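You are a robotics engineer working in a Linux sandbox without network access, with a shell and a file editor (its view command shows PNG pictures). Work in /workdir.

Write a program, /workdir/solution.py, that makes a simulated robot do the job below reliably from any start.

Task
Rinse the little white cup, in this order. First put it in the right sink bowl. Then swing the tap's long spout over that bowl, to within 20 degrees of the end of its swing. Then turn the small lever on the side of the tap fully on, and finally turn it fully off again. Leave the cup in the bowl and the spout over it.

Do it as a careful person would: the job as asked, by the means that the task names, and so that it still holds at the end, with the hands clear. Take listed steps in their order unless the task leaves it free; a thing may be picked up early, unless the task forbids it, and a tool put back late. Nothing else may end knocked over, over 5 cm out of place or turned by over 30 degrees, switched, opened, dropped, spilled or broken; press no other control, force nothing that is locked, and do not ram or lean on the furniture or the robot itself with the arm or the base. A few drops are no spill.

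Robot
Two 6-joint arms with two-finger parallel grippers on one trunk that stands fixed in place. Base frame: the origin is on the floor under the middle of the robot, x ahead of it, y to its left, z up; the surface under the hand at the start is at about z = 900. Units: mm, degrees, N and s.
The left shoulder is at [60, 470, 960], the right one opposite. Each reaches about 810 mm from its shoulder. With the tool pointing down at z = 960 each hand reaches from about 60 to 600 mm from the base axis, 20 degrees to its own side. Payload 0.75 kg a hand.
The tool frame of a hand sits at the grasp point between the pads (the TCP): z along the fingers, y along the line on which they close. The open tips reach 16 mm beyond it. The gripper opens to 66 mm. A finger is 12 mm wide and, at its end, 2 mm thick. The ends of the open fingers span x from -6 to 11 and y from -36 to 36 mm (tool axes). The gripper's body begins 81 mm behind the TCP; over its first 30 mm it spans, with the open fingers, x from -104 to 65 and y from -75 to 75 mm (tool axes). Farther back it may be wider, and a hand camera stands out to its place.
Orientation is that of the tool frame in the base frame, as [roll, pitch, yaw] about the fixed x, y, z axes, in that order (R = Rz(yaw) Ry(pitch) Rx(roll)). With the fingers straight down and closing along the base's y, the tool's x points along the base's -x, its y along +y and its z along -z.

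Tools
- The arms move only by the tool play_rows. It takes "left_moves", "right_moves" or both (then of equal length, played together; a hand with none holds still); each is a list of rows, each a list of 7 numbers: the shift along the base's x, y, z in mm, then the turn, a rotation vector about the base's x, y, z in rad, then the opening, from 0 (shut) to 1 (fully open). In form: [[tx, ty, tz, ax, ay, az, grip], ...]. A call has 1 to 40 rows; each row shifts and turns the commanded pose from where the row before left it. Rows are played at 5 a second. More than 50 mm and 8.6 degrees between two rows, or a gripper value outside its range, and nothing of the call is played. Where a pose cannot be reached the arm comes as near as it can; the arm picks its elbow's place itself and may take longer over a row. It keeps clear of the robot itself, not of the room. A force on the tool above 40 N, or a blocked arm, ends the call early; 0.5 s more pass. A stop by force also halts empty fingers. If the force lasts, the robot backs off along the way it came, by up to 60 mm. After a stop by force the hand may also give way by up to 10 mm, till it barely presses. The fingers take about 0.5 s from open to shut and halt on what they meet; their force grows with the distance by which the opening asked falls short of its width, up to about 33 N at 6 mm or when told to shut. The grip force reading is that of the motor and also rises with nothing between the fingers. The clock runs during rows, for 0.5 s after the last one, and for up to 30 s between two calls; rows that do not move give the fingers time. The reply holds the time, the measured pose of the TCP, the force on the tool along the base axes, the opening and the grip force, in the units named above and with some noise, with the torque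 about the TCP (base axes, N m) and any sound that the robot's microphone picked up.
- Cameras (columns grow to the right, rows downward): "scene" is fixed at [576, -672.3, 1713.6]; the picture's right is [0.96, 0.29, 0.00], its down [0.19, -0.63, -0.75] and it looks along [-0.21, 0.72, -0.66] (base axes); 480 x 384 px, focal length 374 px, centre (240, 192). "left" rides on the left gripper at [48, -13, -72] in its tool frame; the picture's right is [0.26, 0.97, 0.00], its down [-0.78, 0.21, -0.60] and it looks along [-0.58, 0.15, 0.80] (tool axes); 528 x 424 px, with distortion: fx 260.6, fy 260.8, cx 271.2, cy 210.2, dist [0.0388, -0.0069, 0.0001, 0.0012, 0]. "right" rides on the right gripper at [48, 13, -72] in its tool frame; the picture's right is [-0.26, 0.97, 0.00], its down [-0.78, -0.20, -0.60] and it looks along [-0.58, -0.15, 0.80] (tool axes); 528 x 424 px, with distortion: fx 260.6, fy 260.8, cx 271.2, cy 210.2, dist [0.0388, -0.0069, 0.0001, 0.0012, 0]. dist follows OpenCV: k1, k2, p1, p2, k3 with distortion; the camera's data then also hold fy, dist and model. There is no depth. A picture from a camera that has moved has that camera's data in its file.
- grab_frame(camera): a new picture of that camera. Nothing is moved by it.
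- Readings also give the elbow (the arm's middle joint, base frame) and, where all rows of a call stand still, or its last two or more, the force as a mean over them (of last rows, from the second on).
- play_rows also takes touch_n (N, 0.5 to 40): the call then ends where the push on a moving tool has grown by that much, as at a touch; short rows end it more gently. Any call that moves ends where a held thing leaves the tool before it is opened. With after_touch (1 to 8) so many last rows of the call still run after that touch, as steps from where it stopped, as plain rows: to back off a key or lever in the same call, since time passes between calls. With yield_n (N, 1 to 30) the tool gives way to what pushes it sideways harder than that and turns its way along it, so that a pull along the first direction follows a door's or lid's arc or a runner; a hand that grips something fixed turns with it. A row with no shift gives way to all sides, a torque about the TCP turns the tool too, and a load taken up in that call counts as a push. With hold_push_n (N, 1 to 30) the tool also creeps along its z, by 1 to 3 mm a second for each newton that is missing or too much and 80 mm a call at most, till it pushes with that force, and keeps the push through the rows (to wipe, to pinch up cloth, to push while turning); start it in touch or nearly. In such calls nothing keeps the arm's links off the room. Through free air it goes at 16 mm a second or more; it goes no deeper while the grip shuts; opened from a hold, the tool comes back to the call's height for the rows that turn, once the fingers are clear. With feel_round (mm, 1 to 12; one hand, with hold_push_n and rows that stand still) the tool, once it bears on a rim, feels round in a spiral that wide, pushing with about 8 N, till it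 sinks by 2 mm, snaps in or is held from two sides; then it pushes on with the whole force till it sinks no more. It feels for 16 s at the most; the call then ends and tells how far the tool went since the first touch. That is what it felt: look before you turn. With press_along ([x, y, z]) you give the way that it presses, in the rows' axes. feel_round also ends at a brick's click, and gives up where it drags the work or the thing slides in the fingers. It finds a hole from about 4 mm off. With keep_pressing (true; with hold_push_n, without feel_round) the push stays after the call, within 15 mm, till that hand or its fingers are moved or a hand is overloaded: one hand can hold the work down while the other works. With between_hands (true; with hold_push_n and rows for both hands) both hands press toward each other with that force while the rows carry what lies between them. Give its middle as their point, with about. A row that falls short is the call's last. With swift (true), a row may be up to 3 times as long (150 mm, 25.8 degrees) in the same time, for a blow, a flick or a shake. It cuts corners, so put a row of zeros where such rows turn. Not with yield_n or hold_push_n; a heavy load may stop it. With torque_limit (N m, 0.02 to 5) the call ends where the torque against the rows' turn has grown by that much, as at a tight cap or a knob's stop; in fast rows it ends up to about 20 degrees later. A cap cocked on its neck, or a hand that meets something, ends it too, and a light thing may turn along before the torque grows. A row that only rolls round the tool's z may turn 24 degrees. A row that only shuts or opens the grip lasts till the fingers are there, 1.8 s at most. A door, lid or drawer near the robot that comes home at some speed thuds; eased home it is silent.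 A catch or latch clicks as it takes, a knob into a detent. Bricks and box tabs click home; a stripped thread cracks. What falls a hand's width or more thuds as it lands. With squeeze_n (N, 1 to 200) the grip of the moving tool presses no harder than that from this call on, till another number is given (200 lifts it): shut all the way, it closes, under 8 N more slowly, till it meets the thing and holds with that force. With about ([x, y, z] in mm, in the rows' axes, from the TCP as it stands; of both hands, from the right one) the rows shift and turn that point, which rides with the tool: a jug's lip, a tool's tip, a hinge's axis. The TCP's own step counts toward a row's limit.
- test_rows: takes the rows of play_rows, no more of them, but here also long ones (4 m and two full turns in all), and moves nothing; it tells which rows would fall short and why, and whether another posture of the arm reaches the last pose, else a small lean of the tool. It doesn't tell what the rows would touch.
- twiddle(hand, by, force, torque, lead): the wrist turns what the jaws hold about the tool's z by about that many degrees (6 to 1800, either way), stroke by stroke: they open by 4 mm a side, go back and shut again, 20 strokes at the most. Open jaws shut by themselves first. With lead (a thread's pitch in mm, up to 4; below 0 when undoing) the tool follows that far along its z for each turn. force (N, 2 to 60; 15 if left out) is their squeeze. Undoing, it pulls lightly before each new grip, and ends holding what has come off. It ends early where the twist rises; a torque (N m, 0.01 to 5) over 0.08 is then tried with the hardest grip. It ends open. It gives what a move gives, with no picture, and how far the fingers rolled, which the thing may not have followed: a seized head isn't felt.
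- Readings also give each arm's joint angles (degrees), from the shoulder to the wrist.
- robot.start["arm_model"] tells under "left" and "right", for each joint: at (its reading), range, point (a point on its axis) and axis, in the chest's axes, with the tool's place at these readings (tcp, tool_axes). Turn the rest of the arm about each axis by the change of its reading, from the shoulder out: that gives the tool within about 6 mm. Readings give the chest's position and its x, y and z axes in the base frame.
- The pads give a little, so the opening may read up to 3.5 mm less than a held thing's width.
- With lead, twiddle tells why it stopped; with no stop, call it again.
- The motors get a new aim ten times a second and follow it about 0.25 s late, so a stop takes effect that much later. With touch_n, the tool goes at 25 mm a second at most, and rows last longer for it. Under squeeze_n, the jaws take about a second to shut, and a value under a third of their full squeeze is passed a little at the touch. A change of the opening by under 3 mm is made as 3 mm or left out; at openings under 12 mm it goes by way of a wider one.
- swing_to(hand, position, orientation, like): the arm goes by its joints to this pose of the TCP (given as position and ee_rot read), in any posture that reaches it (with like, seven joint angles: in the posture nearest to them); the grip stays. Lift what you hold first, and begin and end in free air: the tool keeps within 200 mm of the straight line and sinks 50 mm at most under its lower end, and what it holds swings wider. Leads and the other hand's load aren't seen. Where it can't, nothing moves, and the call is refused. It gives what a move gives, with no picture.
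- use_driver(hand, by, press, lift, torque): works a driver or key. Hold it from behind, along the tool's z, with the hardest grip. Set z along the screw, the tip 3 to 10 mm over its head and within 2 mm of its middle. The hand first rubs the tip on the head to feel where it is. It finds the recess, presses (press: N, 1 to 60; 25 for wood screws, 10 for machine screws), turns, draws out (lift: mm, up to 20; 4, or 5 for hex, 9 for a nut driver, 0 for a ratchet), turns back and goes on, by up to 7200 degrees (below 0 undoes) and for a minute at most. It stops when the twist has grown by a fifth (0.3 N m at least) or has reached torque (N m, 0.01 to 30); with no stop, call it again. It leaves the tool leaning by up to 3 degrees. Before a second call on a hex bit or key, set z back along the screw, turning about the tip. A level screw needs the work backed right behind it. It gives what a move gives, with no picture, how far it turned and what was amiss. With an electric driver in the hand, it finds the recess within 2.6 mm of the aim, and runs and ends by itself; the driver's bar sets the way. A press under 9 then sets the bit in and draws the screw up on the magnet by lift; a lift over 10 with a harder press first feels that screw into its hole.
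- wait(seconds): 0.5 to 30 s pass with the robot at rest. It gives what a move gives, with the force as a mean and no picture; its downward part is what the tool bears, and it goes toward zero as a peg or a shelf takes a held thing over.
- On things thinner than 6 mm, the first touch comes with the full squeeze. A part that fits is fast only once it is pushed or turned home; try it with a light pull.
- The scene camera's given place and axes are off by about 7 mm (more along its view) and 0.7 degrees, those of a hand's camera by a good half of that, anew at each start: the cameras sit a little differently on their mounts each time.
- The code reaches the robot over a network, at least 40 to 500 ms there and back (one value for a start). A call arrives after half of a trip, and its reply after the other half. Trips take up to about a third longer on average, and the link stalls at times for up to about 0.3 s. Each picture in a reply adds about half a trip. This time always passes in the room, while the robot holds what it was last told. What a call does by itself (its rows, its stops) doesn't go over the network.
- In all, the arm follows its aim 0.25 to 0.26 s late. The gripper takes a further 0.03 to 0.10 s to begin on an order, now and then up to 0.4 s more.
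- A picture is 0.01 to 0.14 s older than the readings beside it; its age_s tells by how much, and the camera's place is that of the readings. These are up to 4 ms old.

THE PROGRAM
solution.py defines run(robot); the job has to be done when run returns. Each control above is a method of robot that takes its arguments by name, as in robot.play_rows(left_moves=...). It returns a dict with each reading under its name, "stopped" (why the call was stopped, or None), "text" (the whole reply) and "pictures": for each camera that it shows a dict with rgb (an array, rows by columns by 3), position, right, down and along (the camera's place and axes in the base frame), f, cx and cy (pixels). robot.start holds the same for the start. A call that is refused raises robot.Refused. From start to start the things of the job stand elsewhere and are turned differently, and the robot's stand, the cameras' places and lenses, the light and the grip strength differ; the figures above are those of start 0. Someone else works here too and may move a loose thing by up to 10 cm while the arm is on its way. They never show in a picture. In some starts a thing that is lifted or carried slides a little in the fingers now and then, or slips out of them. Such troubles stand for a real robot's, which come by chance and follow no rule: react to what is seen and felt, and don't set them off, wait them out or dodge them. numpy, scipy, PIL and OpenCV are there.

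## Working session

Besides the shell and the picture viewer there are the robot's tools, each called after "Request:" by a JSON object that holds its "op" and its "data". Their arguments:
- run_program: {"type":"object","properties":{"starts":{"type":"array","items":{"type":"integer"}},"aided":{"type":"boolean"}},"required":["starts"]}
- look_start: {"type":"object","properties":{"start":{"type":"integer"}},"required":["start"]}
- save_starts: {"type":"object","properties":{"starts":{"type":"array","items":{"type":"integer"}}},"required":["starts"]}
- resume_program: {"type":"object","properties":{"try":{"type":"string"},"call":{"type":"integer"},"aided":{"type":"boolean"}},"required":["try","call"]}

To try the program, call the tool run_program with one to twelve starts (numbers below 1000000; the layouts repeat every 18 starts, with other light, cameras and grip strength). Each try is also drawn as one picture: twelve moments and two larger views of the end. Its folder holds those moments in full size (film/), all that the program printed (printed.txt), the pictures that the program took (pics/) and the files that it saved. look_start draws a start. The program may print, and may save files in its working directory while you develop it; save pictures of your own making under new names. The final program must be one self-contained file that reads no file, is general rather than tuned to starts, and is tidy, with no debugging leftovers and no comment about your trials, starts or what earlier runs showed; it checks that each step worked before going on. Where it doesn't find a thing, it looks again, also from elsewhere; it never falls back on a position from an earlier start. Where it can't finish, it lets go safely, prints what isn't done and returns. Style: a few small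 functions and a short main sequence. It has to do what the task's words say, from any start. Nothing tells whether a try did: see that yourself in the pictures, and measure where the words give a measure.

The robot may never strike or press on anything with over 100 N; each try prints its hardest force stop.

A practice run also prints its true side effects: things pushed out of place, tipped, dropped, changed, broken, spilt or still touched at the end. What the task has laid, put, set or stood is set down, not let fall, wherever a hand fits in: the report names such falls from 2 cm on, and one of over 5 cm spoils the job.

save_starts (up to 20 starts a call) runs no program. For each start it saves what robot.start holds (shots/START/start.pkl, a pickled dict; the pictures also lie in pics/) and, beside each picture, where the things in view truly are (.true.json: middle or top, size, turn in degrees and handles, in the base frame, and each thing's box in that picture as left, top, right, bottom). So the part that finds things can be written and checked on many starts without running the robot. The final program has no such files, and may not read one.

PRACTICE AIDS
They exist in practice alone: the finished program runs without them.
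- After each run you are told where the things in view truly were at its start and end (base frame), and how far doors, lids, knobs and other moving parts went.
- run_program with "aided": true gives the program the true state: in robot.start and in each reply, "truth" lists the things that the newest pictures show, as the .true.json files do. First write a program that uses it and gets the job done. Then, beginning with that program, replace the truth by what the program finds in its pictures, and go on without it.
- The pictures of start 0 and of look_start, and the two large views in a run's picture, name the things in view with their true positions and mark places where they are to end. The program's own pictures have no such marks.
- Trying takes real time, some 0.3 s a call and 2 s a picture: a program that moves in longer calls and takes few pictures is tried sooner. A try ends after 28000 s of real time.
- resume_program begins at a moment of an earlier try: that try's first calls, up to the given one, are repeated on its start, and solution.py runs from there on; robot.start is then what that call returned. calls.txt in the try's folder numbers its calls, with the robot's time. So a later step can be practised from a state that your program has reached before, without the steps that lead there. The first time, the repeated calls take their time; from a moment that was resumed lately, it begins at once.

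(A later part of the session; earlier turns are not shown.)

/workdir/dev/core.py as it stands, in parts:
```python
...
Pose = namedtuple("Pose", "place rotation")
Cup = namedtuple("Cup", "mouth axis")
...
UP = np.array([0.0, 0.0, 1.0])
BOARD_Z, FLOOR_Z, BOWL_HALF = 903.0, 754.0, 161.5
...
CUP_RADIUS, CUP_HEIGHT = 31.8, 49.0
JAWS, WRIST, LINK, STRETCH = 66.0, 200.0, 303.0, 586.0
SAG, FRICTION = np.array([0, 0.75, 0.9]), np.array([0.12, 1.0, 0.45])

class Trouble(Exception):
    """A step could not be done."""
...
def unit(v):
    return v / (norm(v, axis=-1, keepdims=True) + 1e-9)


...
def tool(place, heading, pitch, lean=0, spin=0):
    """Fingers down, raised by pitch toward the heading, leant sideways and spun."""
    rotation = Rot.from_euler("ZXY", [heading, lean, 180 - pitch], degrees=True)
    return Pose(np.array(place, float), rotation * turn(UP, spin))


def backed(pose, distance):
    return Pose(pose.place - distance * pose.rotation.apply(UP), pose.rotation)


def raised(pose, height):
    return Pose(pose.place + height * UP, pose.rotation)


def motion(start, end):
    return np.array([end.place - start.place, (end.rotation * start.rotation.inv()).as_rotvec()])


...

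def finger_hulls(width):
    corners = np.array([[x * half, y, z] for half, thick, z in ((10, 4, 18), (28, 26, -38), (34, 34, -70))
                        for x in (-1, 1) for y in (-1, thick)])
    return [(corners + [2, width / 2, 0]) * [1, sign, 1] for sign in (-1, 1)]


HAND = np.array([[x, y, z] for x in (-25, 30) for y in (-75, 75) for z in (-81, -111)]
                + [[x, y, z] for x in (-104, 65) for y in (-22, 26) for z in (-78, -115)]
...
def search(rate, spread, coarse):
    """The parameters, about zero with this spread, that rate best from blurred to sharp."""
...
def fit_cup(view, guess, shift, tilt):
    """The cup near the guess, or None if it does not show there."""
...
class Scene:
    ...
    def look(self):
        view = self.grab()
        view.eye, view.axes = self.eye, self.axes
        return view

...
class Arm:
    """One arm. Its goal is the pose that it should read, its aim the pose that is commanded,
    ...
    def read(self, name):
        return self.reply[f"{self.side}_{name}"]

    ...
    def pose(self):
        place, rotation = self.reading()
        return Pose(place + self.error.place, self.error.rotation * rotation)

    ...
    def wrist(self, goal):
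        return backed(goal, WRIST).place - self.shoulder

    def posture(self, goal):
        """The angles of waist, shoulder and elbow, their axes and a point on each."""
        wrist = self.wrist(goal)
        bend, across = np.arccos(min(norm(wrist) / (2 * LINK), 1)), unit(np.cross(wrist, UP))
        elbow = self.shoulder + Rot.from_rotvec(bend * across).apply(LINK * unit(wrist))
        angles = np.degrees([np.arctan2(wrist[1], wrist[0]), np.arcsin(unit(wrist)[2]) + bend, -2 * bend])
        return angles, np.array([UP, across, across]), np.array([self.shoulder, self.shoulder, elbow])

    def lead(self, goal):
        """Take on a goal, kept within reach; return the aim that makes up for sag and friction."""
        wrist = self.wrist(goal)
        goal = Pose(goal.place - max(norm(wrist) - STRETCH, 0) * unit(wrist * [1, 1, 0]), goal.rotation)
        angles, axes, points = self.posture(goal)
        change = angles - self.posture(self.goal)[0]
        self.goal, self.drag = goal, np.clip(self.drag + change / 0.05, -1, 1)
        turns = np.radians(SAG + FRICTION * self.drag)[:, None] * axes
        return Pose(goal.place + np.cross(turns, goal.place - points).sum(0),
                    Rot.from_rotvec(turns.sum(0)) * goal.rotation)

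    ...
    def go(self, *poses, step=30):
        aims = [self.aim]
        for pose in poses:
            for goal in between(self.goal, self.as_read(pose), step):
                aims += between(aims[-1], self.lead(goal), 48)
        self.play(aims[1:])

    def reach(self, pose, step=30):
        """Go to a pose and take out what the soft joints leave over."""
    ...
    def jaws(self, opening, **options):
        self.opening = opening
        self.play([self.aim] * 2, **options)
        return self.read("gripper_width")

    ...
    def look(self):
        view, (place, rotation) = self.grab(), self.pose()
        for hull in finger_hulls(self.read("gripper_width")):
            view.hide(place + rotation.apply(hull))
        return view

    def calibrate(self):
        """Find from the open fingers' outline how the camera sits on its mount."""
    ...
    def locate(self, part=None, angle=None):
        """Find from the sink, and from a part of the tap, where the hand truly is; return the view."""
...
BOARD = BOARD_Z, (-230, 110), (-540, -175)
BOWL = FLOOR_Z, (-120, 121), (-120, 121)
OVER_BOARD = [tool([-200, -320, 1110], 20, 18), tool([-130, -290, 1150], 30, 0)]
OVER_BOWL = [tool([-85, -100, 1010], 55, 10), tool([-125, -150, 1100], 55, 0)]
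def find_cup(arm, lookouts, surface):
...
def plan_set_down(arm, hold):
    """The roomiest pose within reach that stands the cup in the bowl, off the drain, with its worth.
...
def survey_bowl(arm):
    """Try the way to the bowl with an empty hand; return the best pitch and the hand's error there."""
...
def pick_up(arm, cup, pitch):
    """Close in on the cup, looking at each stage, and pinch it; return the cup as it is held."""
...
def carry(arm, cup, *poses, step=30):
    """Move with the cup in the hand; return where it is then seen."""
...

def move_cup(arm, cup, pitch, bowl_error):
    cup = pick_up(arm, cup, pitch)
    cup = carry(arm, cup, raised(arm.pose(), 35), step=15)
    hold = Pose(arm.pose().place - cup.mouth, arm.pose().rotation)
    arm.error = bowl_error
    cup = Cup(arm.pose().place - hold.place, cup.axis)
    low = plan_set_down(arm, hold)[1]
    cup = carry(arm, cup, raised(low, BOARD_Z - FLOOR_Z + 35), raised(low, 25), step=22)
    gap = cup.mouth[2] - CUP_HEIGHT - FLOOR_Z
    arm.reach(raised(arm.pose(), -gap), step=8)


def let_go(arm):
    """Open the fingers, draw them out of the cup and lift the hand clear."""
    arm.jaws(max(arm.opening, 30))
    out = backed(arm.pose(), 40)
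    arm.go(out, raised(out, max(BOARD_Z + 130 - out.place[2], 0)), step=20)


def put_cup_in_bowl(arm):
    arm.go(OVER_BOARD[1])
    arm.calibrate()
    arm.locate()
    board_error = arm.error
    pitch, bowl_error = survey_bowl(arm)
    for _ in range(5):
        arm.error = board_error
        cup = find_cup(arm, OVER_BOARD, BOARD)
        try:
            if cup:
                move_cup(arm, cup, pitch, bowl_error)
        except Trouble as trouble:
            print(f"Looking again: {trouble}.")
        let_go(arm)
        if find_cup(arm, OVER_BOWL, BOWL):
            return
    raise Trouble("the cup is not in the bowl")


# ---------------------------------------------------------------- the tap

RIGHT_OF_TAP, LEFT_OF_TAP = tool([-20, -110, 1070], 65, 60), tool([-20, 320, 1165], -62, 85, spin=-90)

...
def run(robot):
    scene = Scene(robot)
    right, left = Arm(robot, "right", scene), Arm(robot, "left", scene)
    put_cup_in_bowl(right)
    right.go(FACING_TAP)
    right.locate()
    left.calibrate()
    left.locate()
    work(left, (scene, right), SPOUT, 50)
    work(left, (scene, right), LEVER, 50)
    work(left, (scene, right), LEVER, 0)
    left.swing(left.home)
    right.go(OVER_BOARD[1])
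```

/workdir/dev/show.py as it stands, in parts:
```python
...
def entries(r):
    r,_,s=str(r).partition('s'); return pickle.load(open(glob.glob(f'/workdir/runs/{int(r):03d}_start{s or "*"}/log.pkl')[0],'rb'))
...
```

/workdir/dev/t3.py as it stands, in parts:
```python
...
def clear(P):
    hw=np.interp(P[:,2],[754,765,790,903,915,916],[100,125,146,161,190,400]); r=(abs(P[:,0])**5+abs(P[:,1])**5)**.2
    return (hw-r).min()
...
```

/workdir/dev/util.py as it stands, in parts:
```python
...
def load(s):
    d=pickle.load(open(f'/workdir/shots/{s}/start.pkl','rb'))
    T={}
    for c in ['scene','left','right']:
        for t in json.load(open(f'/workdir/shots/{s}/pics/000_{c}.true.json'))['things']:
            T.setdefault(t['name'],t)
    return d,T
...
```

```bash
cd /workdir; cat > dev/p <<'E'
#!/bin/bash
# p RUN [START]
for x in $(ls -d /workdir/runs/$(printf %03d $1)_start${2:-*}); do echo "== $x"; grep -v '^ *$' $x/printed.txt | sed -E 's/ +/ /g; s/\[ /[/g; s/ \]/]/g' | cut -c1-${W:-170}; done
E
dev/p 7 1 | sed -n '3,52p'; cd dev; K=0.75 python show.py 7s14:4,8,12,18,20,24,26 7s13:4,8,10,25 7s8:4
```

```text
sink [546.7 44. -0.] R[-0. -0. -0.7] q 0.53 dt 2.18
 #2 r t5 [-127 -288 1153] e[3 2 3] s577 F27 w66 J[0 114 1] 
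mount right [-5.5 2.7 1.] q 0.70
locate #4 ([8 -1 2] R[-2.3 -2.7 2.5]) q 0.39 
 #5 r t10 [-22 -49 992] e[1 0 -1] s587 F29 w66 J[-6 65 -1] 
locate #6 ([4 -1 2] R[-2.3 -4.2 3.6]) q 0.54 
pitch 35
 #7 r t15 [-199 -320 1118] e[1 0 8] s447 F15 w66 J[-2 80 18] 
locate #8 ([10 -14 3] R[-1.7 -3. 4.]) q 0.46 
cup #8 ([-167 -213 952] [0. -0.01 1.]) q 0.55 
 #9 r t19 [-230 -164 1032] e[-1 4 2] s479 F17 w40 J[-34 81 75] 
 #10 r t20 [-231 -167 1031] e[-2 4 2] s478 F18 w40 J[-34 81 75] 
cup #11 ([-162 -225 955] [0.02 -0.02 1.]) q 0.64 
 #12 r t22 [-191 -187 987] e[0 3 2] s456 F6 w40 J[-35 71 75] 
 #13 r t24 [-191 -189 984] e[0 2 1] s453 F18 w40 J[-35 70 75] 
cup #14 ([-163 -224 953] [0.01 -0.01 1.]) q 0.60 
 #15 r t26 [-165 -195 945] e[-2 2 2] s444 F8 w40 J[-37 63 76] 
 #16 r t27 [-163 -196 944] e[-2 2 2] s444 F7 w40 J[-37 63 76] 
cup #17 ([-163 -225 951] [0. -0.01 1.]) q 0.58 held [-1 -29 -2][-0.57 -0.2 -0.8]
 #18 r t30 [-162 -197 944] e[0 1 2] s444 F7 w5 J[-38 63 76] T:cup[-166 -210 928]t3
cup #19 ([-161 -220 951] [-0.01 0.03 1.]) q 0.59 held [-2 -24 -1][-0.57 -0.16 -0.81]
 #20 r t32 [-162 -194 979] e[-1 4 0] s456 F9 w5 J[-36 67 73] T:cup[-167 -206 963]t3
cup #21 ([-162 -217 985] [-0.04 -0.03 1.]) q 0.67 held [-1 -24 -1][-0.55 -0.21 -0.81]
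 #22 r t37 [0 -17 820] e[-1 -3 -3] s576 F28 w5 J[-2 38 -6] T:cup[17 -34 803]t5
cup #23 ([20 -30 825] [0.01 -0.03 1.]) q 0.54 held [-1 -25 0][-0.56 -0.21 -0.8]
 #24 r t40 [-2 -18 797] e[-2 -1 -1] s572 F7 w5 J[-2 34 -6] T:cup[14 -34 780]t5
 #25 r t41 [-4 -19 793] e[-3 -2 -5] s572 F8 w30 J[-2 34 -7] T:cup[15 -32 778]t0
 #26 r t45 [-27 -40 1027] e[1 2 -6] s585 F11 w30 J[-1 62 -8] T:cup[12 -34 778]t0
 #27 r t47 [-90 -105 1002] e[3 2 -8] s585 F9 w66 J[6 90 -7] 
locate #28 ([7 -9 0] R[-1. -3.6 4.1]) q 0.56 
cup #28 NONE near [16 -32 803] q 0.38 
 #29 r t50 [-146 -172 1099] e[4 2 -1] s593 F10 w66 J[4 114 -6] 
locate #30 ([8 -8 -3] R[-0.5 -3.3 3.5]) q 0.53 
cup #30 NONE near [-32 -68 803] q 0.33 
 #31 r t54 [-200 -319 1116] e[0 1 6] s447 F15 w66 J[-2 80 17] 
locate #32 ([11 -4 2] R[-3.2 -3.5 3.6]) q 0.49 
cup #32 NONE near [-46 -532 952] q 0.26 
 #33 r t58 [-128 -287 1153] e[2 3 3] s573 F24 w66 J[5 114 6] 
locate #34 ([11 -6 3] R[-1.6 -2.3 2.6]) q 0.38 
cup #34 NONE near [-26 -532 952] q 0.27 
 #35 r t61 [-129 -289 1154] e[2 3 3] s573 F16 w66 J[5 114 6] 
 #36 r t63 [-140 -295 1198] e[1 2 4] s591 F11 w66 J[5 123 7] 
 #37 r t66 [-90 -105 1011] e[0 0 1] s586 F27 w66 J[4 90 -7] 
locate #38 ([7 -8 0] R[-1. -3.7 4.]) q 0.56 
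cup #38 ([16 -33 802] [0. 0. 1.]) q 0.43 
Traceback (most recent call last):
 File "solution.py", line 698, in run
 try: _run(_Robot(robot))
 ~~~~^^^^^^^^^^^^^^^
 File "solution.py", line 621, in run
```

View /workdir/dev/a.png

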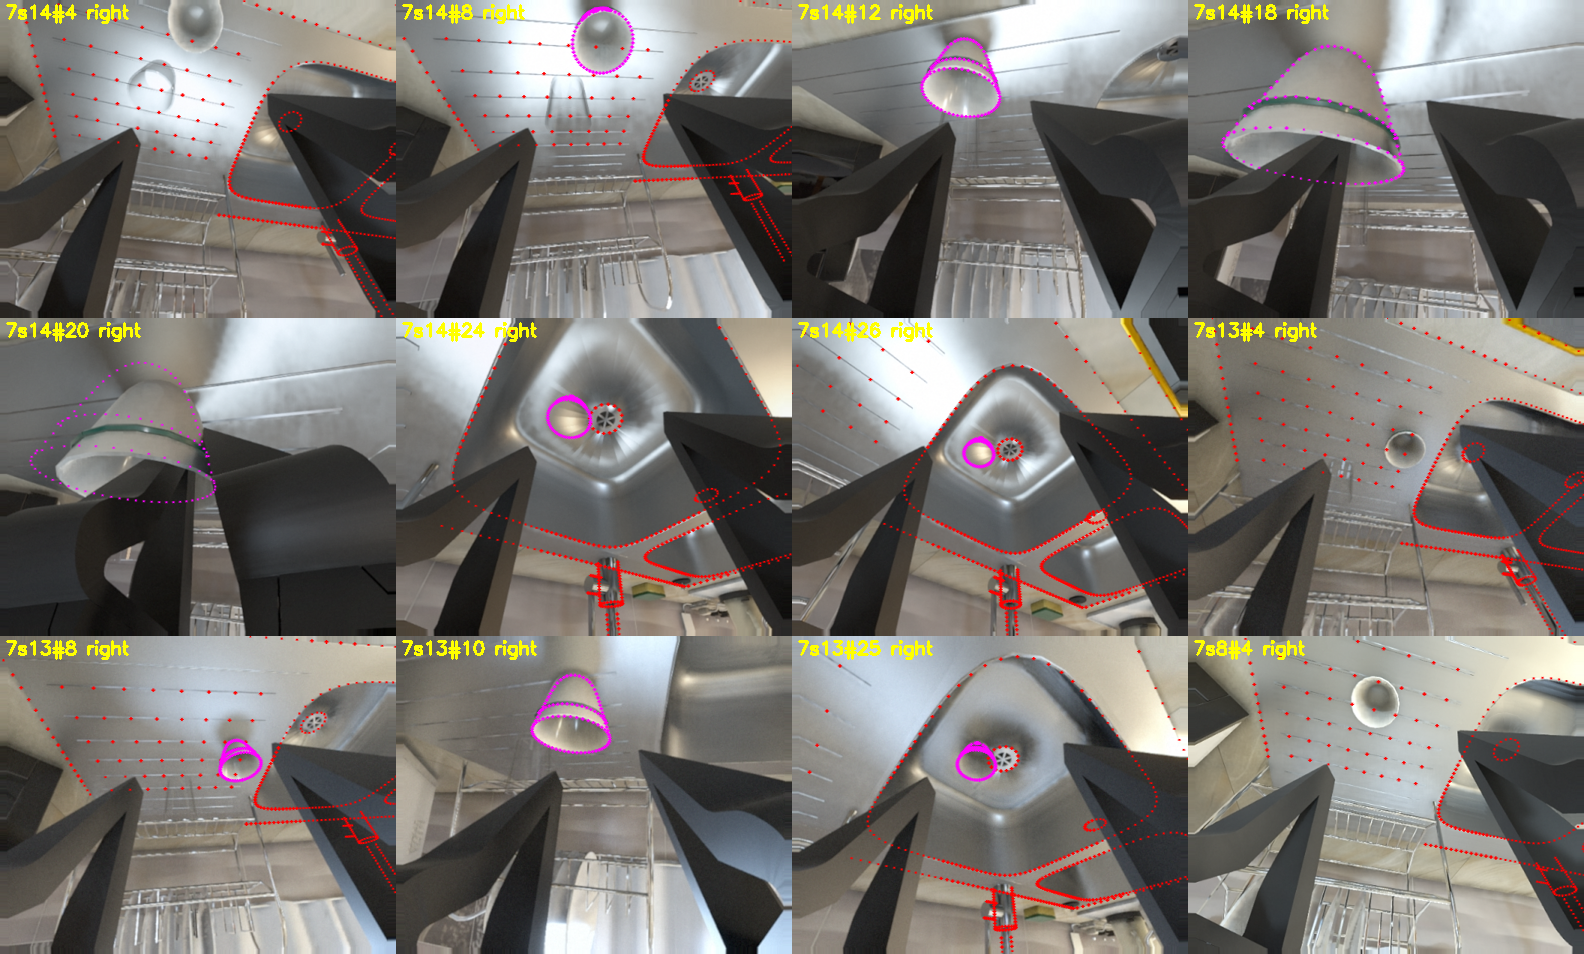

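```bash
cd /workdir/dev; cat > t16.py <<'E'
from show import *
import sys
np.set_printoptions(suppress=True,precision=2,linewidth=200)
A=Arm.__new__(Arm); rows=[]
for f in sorted(glob.glob('/workdir/runs/*/moves.pkl')):
  if int(f.split('/')[3][:3])<int(sys.argv[1]): continue
  prev={}
  for m in pickle.load(open(f,'rb')):
    A.shoulder=m['shoulder']; aim,rd=Pose(*m['aim']),Pose(*m['read'])
    a,ax,pts=A.posture(rd); lag=A.posture(aim)[0]-a
    mv=a-prev.get(m['side'],a); prev[m['side']]=a
    if m['stopped']: continue
    com=backed(rd,110).place; h=unit(A.wrist(rd)*[1,1,0])
    wl=np.degrees(motion(rd,aim)[1])@ax[1]-lag[1]-lag[2]
    rows.append([*lag,*m['drag'],*mv,(com-pts[1])@h,(com-pts[2])@h,wl,rd.rotation.apply(UP)@h,m['side']=='left'])
R=np.array(rows)
for side in(0,1):
 for j in range(3):
  k=(abs(R[:,6+j])>.5)&(np.sign(R[:,6+j])==R[:,3+j])&(R[:,13]==side)
  if k.sum()<5: continue
  X=np.c_[R[k,3+j],np.ones(k.sum()),R[k,9 if j<2 else 10]/500]
  c=np.linalg.lstsq(X,R[k,j],rcond=None)[0]; print(side,j,k.sum(),'fric,const,per500',c,'sd',(R[k,j]-X@c).std().round(2),X[:,2].min().round(2),X[:,2].max().round(2))
 k=R[:,13]==side
 if k.sum(): print('wrist',np.polyfit(R[k,12],R[k,11],1),R[k,11].mean().round(2),R[k,11].std().round(2))
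E
python t16.py 7; python -c "
from show import *
print([(e['n'],round(e['free'].mean(),2)) for e in entries('7s14') if e['n'] in (18,20,40)])"
```

```text
0 0 59 fric,const,per500 [ 0.13 -0.71  0.57] sd 0.17 0.53 1.26
0 1 70 fric,const,per500 [0.98 0.34 0.3 ] sd 0.33 0.53 1.29
0 2 76 fric,const,per500 [ 0.59 -4.75  8.79] sd 0.51 0.5 0.73
wrist [-1.83  0.14] -0.23 0.6
[(18, np.float64(0.42)), (20, np.float64(0.0)), (40, np.float64(0.0))]
```

```bash
cd /workdir/dev; cat > t16.py <<'E'
from show import *
import sys
np.set_printoptions(suppress=True,precision=2,linewidth=200)
A=Arm.__new__(Arm); X=[];Y=[];E=[]
for f in sorted(glob.glob('/workdir/runs/*/moves.pkl')):
  if int(f.split('/')[3][:3])<int(sys.argv[1]): continue
  prev={}
  for m in pickle.load(open(f,'rb')):
    A.shoulder=m['shoulder']; aim,rd=Pose(*m['aim']),Pose(*m['read'])
    a,ax,pts=A.posture(rd)
    mv=a-prev.get(m['side'],a); prev[m['side']]=a
    if m['stopped'] or abs(mv[1:]).min()<.4 or (m['side']=='left' and m['w']<30): continue
    J=np.radians(np.cross(ax,rd.place-pts)); d=m['drag']; r=norm((backed(rd,110).place-A.shoulder)[:2])/600
    z=rd.rotation.apply(UP); w=np.radians(np.cross(np.cross(z,UP),200*z))
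    X.append(np.array([J[0]*d[0],J[1],J[1]*r,J[1]*d[1],J[1]*d[1]*r,J[2],J[2]*d[2],w]).T); Y.append(aim.place-rd.place); E.append(rd.place-m['goal'][0])
X=np.vstack(X);Y=np.hstack(Y); print('now',np.std(E,0),np.mean(E,0),len(E))
for cols in([0,1,2,3,4,5,6,7],[0,2,4,5,6,7],[0,2,4,5,6],[0,2,3,5,6],[0,1,3,5,6]):
    c=np.linalg.lstsq(X[:,cols],Y,rcond=None)[0]; print(cols,c,(Y-X[:,cols]@c).reshape(-1,3).std(0))
E
python t16.py 7
```

```text
now [1.29 1.49 3.9 ] [0.06 2.11 2.29] 73
[0, 1, 2, 3, 4, 5, 6, 7] [ 0.09 -0.59  1.99  0.5   0.65  0.16  0.42  0.93] [1.11 1.23 2.21]
[0, 2, 4, 5, 6, 7] [0.09 1.39 1.19 0.09 0.45 0.88] [1.17 1.3  2.46]
[0, 2, 4, 5, 6] [0.1  1.38 1.17 0.22 0.46] [1.39 1.26 2.38]
[0, 2, 3, 5, 6] [0.1  1.27 0.97 0.24 0.48] [1.37 1.25 2.44]
[0, 1, 3, 5, 6] [0.1  0.97 0.88 0.26 0.58] [1.56 1.48 3.26]
```

```bash
cd /workdir/dev; cat > ed.py <<'E'
class Ed:
    def __init__(s,f): s.f='/workdir/dev/'+f; s.t=open(s.f).read()
    def rep(s,a,b):
        assert a in s.t,a
        s.t=s.t.replace(a,b); return s
    def span(s,a,b,new):
        i=s.t.index(a); j=s.t.index(b,i) if b else len(s.t); s.t=s.t[:i]+new+s.t[j:]; return s
    def save(s): open(s.f,'w').write(s.t)
E
python - <<'E'
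from ed import Ed
e=Ed('core.py')
e.rep("SAG, FRICTION = np.array([0, 0.75, 0.9]), np.array([0.12, 1.0, 0.45])","SAG, FRICTION = np.array([0, 2.1, 0.35]), np.array([0.16, 1.7, 0.7])  # degrees per metre of reach")
e.rep("turns = np.radians(SAG + FRICTION * self.drag)[:, None] * axes","lags = (SAG + FRICTION * self.drag) * norm((goal.place - self.shoulder)[:2]) / 1000\n        turns = np.radians(lags)[:, None] * axes")
e.span("def finger_hulls","HAND =",'''def finger_hulls(width):
    sections = (18, -8, 12, 4), (-38, -26, 30, 26), (-70, -32, 0, 34)
    corners = np.array([[x, y + width / 2, z] for z, *xs, thick in sections for x in xs for y in (-1, thick)])
    return [corners * [1, sign, 1] for sign in (-1, 1)]


''')
e.span("def move_cup","# ---------------------------------------------------------------- the tap",'''def move_cup(arm, cup, pitch, bowl_error):
    cup = pick_up(arm, cup, pitch)
    cup = carry(arm, cup, raised(arm.pose(), 35), step=15)
    hold = Pose(arm.pose().place - cup.mouth, arm.pose().rotation)
    arm.error = bowl_error
    cup = Cup(arm.pose().place - hold.place, cup.axis)
    low = plan_set_down(arm, hold)[1]
    cup = carry(arm, cup, raised(low, BOARD_Z - FLOOR_Z + 35), raised(low, 25), step=22)
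    gap = cup.mouth[2] - CUP_HEIGHT - FLOOR_Z
    arm.reach(raised(arm.pose(), -gap), step=8)
    arm.jaws(30)
    arm.go(raised(arm.pose(), 38), step=12)
    if not fit_cup(arm.look(), Cup(cup.mouth - gap * UP, UP), (4, 4, 4), 2):
        raise Trouble("the cup was not seen standing where it was let go")


def let_go(arm):
    """Open the fingers and lift the hand clear."""
    arm.jaws(max(arm.opening, 30))
    arm.go(raised(arm.pose(), max(BOARD_Z + 120 - arm.pose().place[2], 0)), step=20)


def put_cup_in_bowl(arm):
    arm.go(OVER_BOARD[1])
    arm.calibrate()
    arm.locate()
    board_error = arm.error
    pitch, bowl_error = survey_bowl(arm)
    find_cup(arm, OVER_BOWL[:1], BOWL)
    for _ in range(2):
        arm.error = board_error
        cup = find_cup(arm, OVER_BOARD, BOARD)
        try:
            if cup:
                move_cup(arm, cup, pitch, bowl_error)
        except Trouble as trouble:
            print(f"Looking again: {trouble}.")
        let_go(arm)
        if find_cup(arm, OVER_BOWL, BOWL):
            return


''')
e.rep("FACING_TAP","RIGHT_OF_TAP").rep("tool([-200, -320, 1110], 20, 18)","tool([-215, -320, 1110], 20, 15)")
e.save()
E
cat core.py wrap.py > ../solution.py; python -m pyflakes core.py
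```

```text
python3.13: No module named pyflakes
```

Request:
{"op": "run_program", "data": {"starts": [13,14,5,0,6,9], "aided": true}}

```text
start 13: the program ran to its end; ended at 188 s after 108 calls; force stops 0; side effects: none; picture: runs/008_start13/film.png
truly, at the start (base frame, mm): kahawa cup middle [488.0, -137.0, 927.0], turned -125.0 degrees; sink right top [540.0, 105.0, 754.0], turned -90.0 degrees; sink swivel spout middle [680.0, 291.0, 1136.0], turned to -10.0 degrees (shut -50.0, open 50.0); sink tap lever middle [745.0, 231.0, 969.0], turned to 0.0 degrees (shut 0.0, open 50.0); microwave door middle [429.0, -545.0, 1021.0], turned to 0.0 degrees (shut 0.0, open 100.0); microwave power middle [281.0, -671.0, 1040.0], turned to 100.0 degrees (shut 0.0, open 100.0); microwave timer middle [281.0, -671.0, 965.0], turned to 0.0 degrees (shut 0.0, open 180.0); microwave middle [507.0, -673.0, 1017.0], turned -134.0 degrees; tea glass middle [577.0, -230.0, 943.0], turned -90.0 degrees; sandwich maker plug middle [290.0, 833.0, 921.0], turned 142.0 degrees
truly, at the end (base frame, mm): kahawa cup middle [550.0, 54.0, 778.0], turned -68.0 degrees; sink right top [540.0, 105.0, 754.0], turned -90.0 degrees; sink swivel spout middle [703.0, 230.0, 1136.0], turned to 50.0 degrees (shut -50.0, open 50.0); sink tap lever middle [745.0, 231.0, 969.0], turned to -0.0 degrees (shut 0.0, open 50.0); tea glass middle [577.0, -230.0, 943.0], turned -90.0 degrees; white plate middle [738.0, -189.0, 1168.0], turned 0.0 degrees; white plate middle [738.0, -223.0, 1168.0], turned 0.0 degrees; white plate middle [738.0, -257.0, 1168.0], turned 0.0 degrees; white plate middle [738.0, -291.0, 1168.0], turned 0.0 degrees; dish rack middle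 [736.0, -240.0, 1054.0], turned -90.0 degrees; white plate middle [738.0, -325.0, 1168.0], turned 0.0 degrees; microwave door middle [429.0, -545.0, 1021.0], turned to 0.0 degrees (shut 0.0, open 100.0)
truly, parts that move: sink swivel spout turns from -50 (shut) to 50 (open) degrees: -10 at the start, -10 to 50 on the way, 50 at the end; sink tap lever turns from 0 (shut) to 50 (open) degrees: 0 at the start, 0 to 50 on the way, -0 at the end; microwave door turns from 0 (shut) to 100 (open) degrees: 0 at the start, 0 to 0 on the way, 0 at the end; microwave power turns from 0 (shut) to 100 (open) degrees: 100 at the start, 100 to 100 on the way, 100 at the end; microwave timer turns from 0 (shut) to 180 (open) degrees: 0 at the start, 0 to 0 on the way, 0 at the end

start 14: the program ran to its end; ended at 195 s after 118 calls; force stops 1, the hardest at 40 N; side effects: none; picture: runs/008_start14/film.png
truly, at the start (base frame, mm): kahawa cup middle [322.0, -242.0, 927.0], turned -173.0 degrees; sink right top [490.0, 55.0, 754.0], turned -90.0 degrees; sink swivel spout middle [630.0, 241.0, 1136.0], turned to -10.0 degrees (shut -50.0, open 50.0); sink tap lever middle [695.0, 181.0, 969.0], turned to 0.0 degrees (shut 0.0, open 50.0); microwave door middle [379.0, -595.0, 1021.0], turned to 0.0 degrees (shut 0.0, open 100.0); tea glass middle [405.0, -280.0, 943.0], turned -90.0 degrees; microwave middle [457.0, -723.0, 1017.0], turned -134.0 degrees; sandwich maker plug middle [240.0, 783.0, 921.0], turned 142.0 degrees; white plate middle [688.0, -375.0, 1168.0], turned 0.0 degrees; white plate middle [688.0, -341.0, 1168.0], turned 0.0 degrees; flask stopper middle [528.0, 815.0, 1142.0], turned -30.0 degrees; white plate middle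 [688.0, -307.0, 1168.0], turned 0.0 degrees; white plate middle [688.0, -273.0, 1168.0], turned 0.0 degrees; dish rack middle [686.0, -290.0, 1054.0], turned -90.0 degrees; vacuum flask middle [543.0, 806.0, 1011.0], turned -30.0 degrees
truly, at the end (base frame, mm): kahawa cup middle [523.0, 35.0, 778.0], turned -117.0 degrees; sink right top [490.0, 55.0, 754.0], turned -90.0 degrees; sink swivel spout middle [653.0, 180.0, 1136.0], turned to 50.0 degrees (shut -50.0, open 50.0); sink tap lever middle [695.0, 181.0, 969.0], turned to -0.0 degrees (shut 0.0, open 50.0); tea glass middle [405.0, -280.0, 943.0], turned -90.0 degrees; white plate middle [688.0, -239.0, 1168.0], turned 0.0 degrees; white plate middle [688.0, -273.0, 1168.0], turned 0.0 degrees; white plate middle [688.0, -307.0, 1168.0], turned 0.0 degrees; dish rack middle [686.0, -290.0, 1054.0], turned -90.0 degrees; white plate middle [688.0, -341.0, 1168.0], turned 0.0 degrees; white plate middle [688.0, -375.0, 1168.0], turned 0.0 degrees; microwave door middle [379.0, -595.0, 1021.0], turned to 0.0 degrees (shut 0.0, open 100.0); sandwich maker plug middle [240.0, 783.0, 921.0], turned 142.0 degrees; flask stopper middle [528.0, 815.0, 1142.0], turned -30.0 degrees; vacuum flask middle [543.0, 806.0, 1011.0], turned -30.0 degrees; sink plug middle [695.0, 530.0, 916.0], turned -90.0 degrees
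truly, parts that move: sink swivel spout turns from -50 (shut) to 50 (open) degrees: -10 at the start, -10 to 50 on the way, 50 at the end; sink tap lever turns from 0 (shut) to 50 (open) degrees: 0 at the start, 0 to 50 on the way, -0 at the end; microwave door turns from 0 (shut) to 100 (open) degrees: 0 at the start, 0 to 0 on the way, 0 at the end

start 5: the program ran to its end; ended at 150 s after 103 calls; force stops 1, the hardest at 40 N; side effects: none; picture: runs/008_start5/film.png
truly, at the start (base frame, mm): kahawa cup middle [451.0, -182.0, 927.0], turned -49.0 degrees; sink right top [540.0, 55.0, 754.0], turned -90.0 degrees; sink swivel spout middle [680.0, 241.0, 1136.0], turned to -10.0 degrees (shut -50.0, open 50.0); sink tap lever middle [745.0, 181.0, 969.0], turned to 0.0 degrees (shut 0.0, open 50.0); microwave door middle [429.0, -595.0, 1021.0], turned to 0.0 degrees (shut 0.0, open 100.0); tea glass middle [390.0, -407.0, 943.0], turned -90.0 degrees; microwave timer middle [281.0, -721.0, 965.0], turned to 0.0 degrees (shut 0.0, open 180.0); microwave middle [507.0, -723.0, 1017.0], turned -134.0 degrees; sandwich maker plug middle [290.0, 783.0, 921.0], turned 142.0 degrees; flask stopper middle [578.0, 815.0, 1142.0], turned -30.0 degrees; white plate middle [738.0, -375.0, 1168.0], turned 0.0 degrees
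truly, at the end (base frame, mm): kahawa cup middle [559.0, 19.0, 778.0], turned 6.0 degrees; sink swivel spout middle [701.0, 181.0, 1136.0], turned to 47.9 degrees (shut -50.0, open 50.0); sink tap lever middle [745.0, 181.0, 969.0], turned to -0.0 degrees (shut 0.0, open 50.0); tea glass middle [390.0, -407.0, 943.0], turned -90.0 degrees; white plate middle [738.0, -239.0, 1168.0], turned 0.0 degrees; white plate middle [738.0, -273.0, 1168.0], turned 0.0 degrees; white plate middle [738.0, -307.0, 1168.0], turned 0.0 degrees; white plate middle [738.0, -341.0, 1168.0], turned 0.0 degrees; dish rack middle [736.0, -290.0, 1054.0], turned -90.0 degrees; white plate middle [738.0, -375.0, 1168.0], turned 0.0 degrees; microwave door middle [429.0, -595.0, 1021.0], turned to 0.0 degrees (shut 0.0, open 100.0); sandwich maker plug middle [290.0, 783.0, 921.0], turned 142.0 degrees; flask stopper middle [578.0, 815.0, 1142.0], turned -30.0 degrees
truly, parts that move: sink swivel spout turns from -50 (shut) to 50 (open) degrees: -10 at the start, -10 to 47.9 on the way, 47.9 at the end; sink tap lever turns from 0 (shut) to 50 (open) degrees: 0 at the start, 0 to 50 on the way, -0 at the end; microwave door turns from 0 (shut) to 100 (open) degrees: 0 at the start, 0 to 0 on the way, 0 at the end; microwave timer turns from 0 (shut) to 180 (open) degrees: 0 at the start, 0 to 0 on the way, 0 at the end; right sink cupboard door turns from 0 (shut) to 95 (open) degrees: 0 at the start, 0 to 0 on the way, 0 at the end

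start 0: the program ran to its end; ended at 144 s after 102 calls; force stops 1, the hardest at 40 N; side effects: none; picture: runs/008_start0/film.png
truly, at the start (base frame, mm): kahawa cup middle [372.0, -191.0, 927.0], turned -90.0 degrees; sink right top [490.0, 55.0, 754.0], turned -90.0 degrees; sink swivel spout middle [630.0, 241.0, 1136.0], turned to -10.0 degrees (shut -50.0, open 50.0); sink tap lever middle [695.0, 181.0, 969.0], turned to 0.0 degrees (shut 0.0, open 50.0); microwave door middle [379.0, -595.0, 1021.0], turned to 0.0 degrees (shut 0.0, open 100.0); tea glass middle [442.0, -280.0, 943.0], turned -90.0 degrees; microwave middle [457.0, -723.0, 1017.0], turned -134.0 degrees; sandwich maker plug middle [240.0, 783.0, 921.0], turned 142.0 degrees; white plate middle [688.0, -375.0, 1168.0], turned 0.0 degrees; white plate middle [688.0, -341.0, 1168.0], turned 0.0 degrees; flask stopper middle [528.0, 815.0, 1142.0], turned -30.0 degrees; white plate middle [688.0, -307.0, 1168.0], turned 0.0 degrees; white plate middle [688.0, -273.0, 1168.0], turned 0.0 degrees; dish rack middle [686.0, -290.0, 1054.0], turned -90.0 degrees; vacuum flask middle [543.0, 806.0, 1011.0], turned -30.0 degrees
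truly, at the end (base frame, mm): kahawa cup middle [519.0, 31.0, 778.0], turned -26.0 degrees; sink swivel spout middle [653.0, 180.0, 1136.0], turned to 50.0 degrees (shut -50.0, open 50.0); sink tap lever middle [695.0, 181.0, 969.0], turned to -0.0 degrees (shut 0.0, open 50.0); tea glass middle [442.0, -280.0, 943.0], turned -90.0 degrees; white plate middle [688.0, -239.0, 1168.0], turned 0.0 degrees; white plate middle [688.0, -273.0, 1168.0], turned 0.0 degrees; white plate middle [688.0, -307.0, 1168.0], turned 0.0 degrees; white plate middle [688.0, -341.0, 1168.0], turned 0.0 degrees; dish rack middle [686.0, -290.0, 1054.0], turned -90.0 degrees; white plate middle [688.0, -375.0, 1168.0], turned 0.0 degrees; sandwich maker plug middle [240.0, 783.0, 921.0], turned 142.0 degrees; microwave door middle [379.0, -595.0, 1021.0], turned to 0.0 degrees (shut 0.0, open 100.0); flask stopper middle [528.0, 815.0, 1142.0], turned -30.0 degrees; vacuum flask middle [543.0, 806.0, 1011.0], turned -30.0 degrees
truly, parts that move: sink swivel spout turns from -50 (shut) to 50 (open) degrees: -10 at the start, -10 to 50 on the way, 50 at the end; sink tap lever turns from 0 (shut) to 50 (open) degrees: 0 at the start, 0 to 50 on the way, -0 at the end; microwave door turns from 0 (shut) to 100 (open) degrees: 0 at the start, 0 to 0 on the way, 0 at the end

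start 6: the program ran to its end; ended at 186 s after 129 calls; force stops 1, the hardest at 40 N; side effects: none; picture: runs/008_start6/film.png
truly, at the start (base frame, mm): kahawa cup middle [421.0, -171.0, 927.0], turned -13.0 degrees; sink right top [490.0, 55.0, 754.0], turned -90.0 degrees; sink swivel spout middle [630.0, 241.0, 1136.0], turned to -10.0 degrees (shut -50.0, open 50.0); sink tap lever middle [695.0, 181.0, 969.0], turned to 0.0 degrees (shut 0.0, open 50.0); microwave door middle [379.0, -595.0, 1021.0], turned to 0.0 degrees (shut 0.0, open 100.0); microwave power middle [231.0, -721.0, 1040.0], turned to 100.0 degrees (shut 0.0, open 100.0); microwave timer middle [231.0, -721.0, 965.0], turned to 0.0 degrees (shut 0.0, open 180.0); microwave middle [457.0, -723.0, 1017.0], turned -134.0 degrees; tea glass middle [535.0, -280.0, 943.0], turned -90.0 degrees; white plate middle [688.0, -375.0, 1168.0], turned 0.0 degrees; white plate middle [688.0, -341.0, 1168.0], turned 0.0 degrees; white plate middle [688.0, -307.0, 1168.0], turned 0.0 degrees; white plate middle [688.0, -273.0, 1168.0], turned 0.0 degrees; dish rack middle [686.0, -290.0, 1054.0], turned -90.0 degrees; vacuum flask middle [543.0, 806.0, 1011.0], turned -30.0 degrees
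truly, at the end (base frame, mm): kahawa cup middle [517.0, 33.0, 778.0], turned 40.0 degrees; sink swivel spout middle [653.0, 180.0, 1136.0], turned to 50.0 degrees (shut -50.0, open 50.0); sink tap lever middle [695.0, 181.0, 969.0], turned to -0.0 degrees (shut 0.0, open 50.0); tea glass middle [535.0, -280.0, 943.0], turned -90.0 degrees; white plate middle [688.0, -239.0, 1168.0], turned 0.0 degrees; white plate middle [688.0, -273.0, 1168.0], turned 0.0 degrees; white plate middle [688.0, -307.0, 1168.0], turned 0.0 degrees; dish rack middle [686.0, -290.0, 1054.0], turned -90.0 degrees; white plate middle [688.0, -341.0, 1168.0], turned 0.0 degrees; white plate middle [688.0, -375.0, 1168.0], turned 0.0 degrees; microwave door middle [379.0, -595.0, 1021.0], turned to 0.0 degrees (shut 0.0, open 100.0)
truly, parts that move: sink swivel spout turns from -50 (shut) to 50 (open) degrees: -10 at the start, -10 to 50 on the way, 50 at the end; sink tap lever turns from 0 (shut) to 50 (open) degrees: 0 at the start, 0 to 50 on the way, -0 at the end; microwave door turns from 0 (shut) to 100 (open) degrees: 0 at the start, 0 to 0 on the way, 0 at the end; microwave power turns from 0 (shut) to 100 (open) degrees: 100 at the start, 100 to 100 on the way, 100 at the end; microwave timer turns from 0 (shut) to 180 (open) degrees: 0 at the start, 0 to 0 on the way, 0 at the end

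start 9: the program ran to its end; ended at 173 s after 114 calls; force stops 0; side effects: none; picture: runs/008_start9/film.png
truly, at the start (base frame, mm): kahawa cup middle [445.0, -220.0, 927.0], turned 171.0 degrees; sink right top [540.0, 55.0, 754.0], turned -90.0 degrees; sink swivel spout middle [680.0, 241.0, 1136.0], turned to -10.0 degrees (shut -50.0, open 50.0); sink tap lever middle [745.0, 181.0, 969.0], turned to 0.0 degrees (shut 0.0, open 50.0); microwave door middle [429.0, -595.0, 1021.0], turned to 0.0 degrees (shut 0.0, open 100.0); microwave power middle [281.0, -721.0, 1040.0], turned to 100.0 degrees (shut 0.0, open 100.0); microwave timer middle [281.0, -721.0, 965.0], turned to 0.0 degrees (shut 0.0, open 180.0); tea glass middle [533.0, -280.0, 943.0], turned -90.0 degrees; microwave middle [507.0, -723.0, 1017.0], turned -134.0 degrees; sandwich maker plug middle [290.0, 783.0, 921.0], turned 142.0 degrees; white plate middle [738.0, -375.0, 1168.0], turned 0.0 degrees
truly, at the end (base frame, mm): kahawa cup middle [562.0, 18.0, 778.0], turned -113.0 degrees; sink right top [540.0, 55.0, 754.0], turned -90.0 degrees; sink swivel spout middle [703.0, 180.0, 1136.0], turned to 50.0 degrees (shut -50.0, open 50.0); sink tap lever middle [745.0, 181.0, 969.0], turned to -0.0 degrees (shut 0.0, open 50.0); tea glass middle [533.0, -280.0, 943.0], turned -90.0 degrees; white plate middle [738.0, -239.0, 1168.0], turned 0.0 degrees; white plate middle [738.0, -273.0, 1168.0], turned 0.0 degrees; white plate middle [738.0, -307.0, 1168.0], turned 0.0 degrees; dish rack middle [736.0, -290.0, 1054.0], turned -90.0 degrees; white plate middle [738.0, -341.0, 1168.0], turned 0.0 degrees; white plate middle [738.0, -375.0, 1168.0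], turned 0.0 degrees; microwave door middle [429.0, -595.0, 1021.0], turned to 0.0 degrees (shut 0.0, open 100.0)
truly, parts that move: sink swivel spout turns from -50 (shut) to 50 (open) degrees: -10 at the start, -10 to 50 on the way, 50 at the end; sink tap lever turns from 0 (shut) to 50 (open) degrees: 0 at the start, 0 to 50 on the way, -0 at the end; microwave door turns from 0 (shut) to 100 (open) degrees: 0 at the start, 0 to 0 on the way, 0 at the end; microwave power turns from 0 (shut) to 100 (open) degrees: 100 at the start, 100 to 100 on the way, 100 at the end; microwave timer turns from 0 (shut) to 180 (open) degrees: 0 at the start, 0 to 0 on the way, 0 at the end; right sink cupboard door turns from 0 (shut) to 95 (open) degrees: 0 at the start, 0 to 0 on the way, 0 at the end
```

```bash
cd /workdir; cat > dev/q <<'E'
#!/usr/bin/env python3
import sys,glob,re
for r in sys.argv[1:]:
  for d in sorted(glob.glob(f'/workdir/runs/{int(r):03d}_start*')):
    L=[re.sub(' +',' ',l).strip() for l in open(d+'/printed.txt') if l.strip()]
    print('==',d.split('/')[-1],*[re.sub(r'mount (.)\w+ ',r'\1',l) for l in L if l.startswith('mount')],*[l for l in L if l.startswith('pitch')])
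    q=lambda l:re.search(r' q -?0?\.?(\d+)',l).group(1)
    print(' loc',*[q(l) for l in L if l.startswith('locate')],'| cup',*[('n' if 'NONE' in l else '')+q(l) for l in L if l.startswith('cup')])
    print(' ',*[l[6].upper()+re.sub(r'0\.(\d\d)',r'\1',l.split(' ',3)[3]) for l in L if l.startswith('ANGLE')])
    for l in L:
        if re.search('stopped in|sound|Looking|Error|Trouble|FAILED|short|Not done',l): print('   ',l[:170])
E
chmod +x dev/q; dev/q 8
```

```text
== 008_start0 r[-5.7 -1.2 4.4] q 0.64 l[ 0.2 2.7 -3.9] q 0.73 pitch 30
 loc 48 59 65 52 63 63 67 69 63 63 70 70 59 57 66 67 56 52 66 | cup n33 56 66 59 55 63 67 57 54 51
  S-7.5 (43 51 65) S48.5 (74 42 25) L1.0 (44 21 57) L50.0 (49 30 16) L50.0 (48 29 15) L1.0 (48 20 57)
    #72 l t100 [ 154 125 1007] e[0 0 0] s485 F2 w8 J[ 88 -24 106] stopped in row 17 (left hand): the force on the tool passed its limit at 40 N (the readings are from after t
    Looking again: the left hand was stopped on its way.
== 008_start13 r[-0.9 0.8 6.4] q 0.67 l[-7. -1.9 6.5] q 0.61 pitch 40
 loc 46 54 61 54 59 51 55 45 57 61 67 59 64 65 62 62 57 56 61 61 54 51 60 | cup n29 47 63 55 53 56 65 50 50 n40 n31 n24 n25 40
  S-9.5 (29 55 68) S50.0 (63 30 38) L1.0 (43 33 45) L50.0 (45 50 08) L50.0 (47 50 08) L1.0 (41 34 43)
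== 008_start14 r[-4.9 0.7 2.4] q 0.76 l[0.7 0. 0.8] q 0.67 pitch 35
 loc 58 60 63 56 61 62 66 66 66 66 66 67 57 57 62 65 57 54 64 58 55 64 | cup n34 58 62 61 56 61 64 66 56 51
  S-8.5 (23 37 63) S50.0 (60 48 40) L0.0 (42 27 50) L50.0 (43 27 04) L50.0 (49 28 04) L9.5 (39 19 52) L0.0 (43 27 49)
    #72 l t116 [ 154 125 1005] e[0 0 0] s488 F1 w7 J[ 84 -27 103] stopped in row 17 (left hand): the force on the tool passed its limit at 40 N (the readings are from after t
    Looking again: the left hand was stopped on its way.
== 008_start5 r[-3.8 -0.8 4.4] q 0.62 l[0.8 0. 2.6] q 0.66 pitch 35
 loc 52 61 65 58 62 62 69 61 62 66 65 65 59 58 64 64 58 50 66 | cup n30 57 60 61 51 61 67 56 54 51
  S-10.0 (54 50 67) S48.0 (62 48 44) L1.0 (52 39 57) L50.0 (47 05 21) L50.0 (49 04 20) L1.0 (48 38 56)
    #74 l t106 [ 162 128 1009] e[0 0 0] s548 F13 w7 J[106 -20 78] stopped in row 14 (left hand): the force on the tool passed its limit at 40 N (the readings are from after t
    Looking again: the left hand was stopped on its way.
== 008_start6 r[-3.6 1.4 -1.4] q 0.72 l[-2.1 -0.7 4.7] q 0.64 pitch 30
 loc 47 57 62 61 62 58 57 60 60 66 63 62 62 67 64 56 55 64 63 55 52 64 57 55 66 | cup n33 54 66 n26 n30 n37 50 66 59 56 61 68 57 56 45
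  S-7.0 (47 36 56) S49.5 (25 52 38) L0.5 (50 46 56) L50.0 (47 40 10) L50.0 (45 40 10) L11.0 (34 52 58) L0.5 (51 46 57)
    Looking again: the cup was no longer where it had been seen.
    #83 l t118 [ 157 126 1007] e[0 0 0] s491 F1 w8 J[ 81 -24 104] stopped in row 16 (left hand): the force on the tool passed its limit at 40 N (the readings are from after t
    Looking again: the left hand was stopped on its way.
== 008_start9 r[ 1.4 -1.6 2.5] q 0.64 l[-9. -1.5 -0.5] q 0.71 pitch 35
 loc 49 58 65 57 64 59 56 63 64 69 60 68 67 64 65 58 54 62 64 59 53 62 | cup n27 59 62 n26 n28 n31 60 64 61 55 64 70 57 52 48
  S-9.5 (68 41 67) S50.0 (76 50 44) L0.5 (44 50 55) L50.0 (51 29 09) L50.0 (51 30 12) L0.5 (51 50 56)
    Looking again: the cup was no longer where it had been seen.
```

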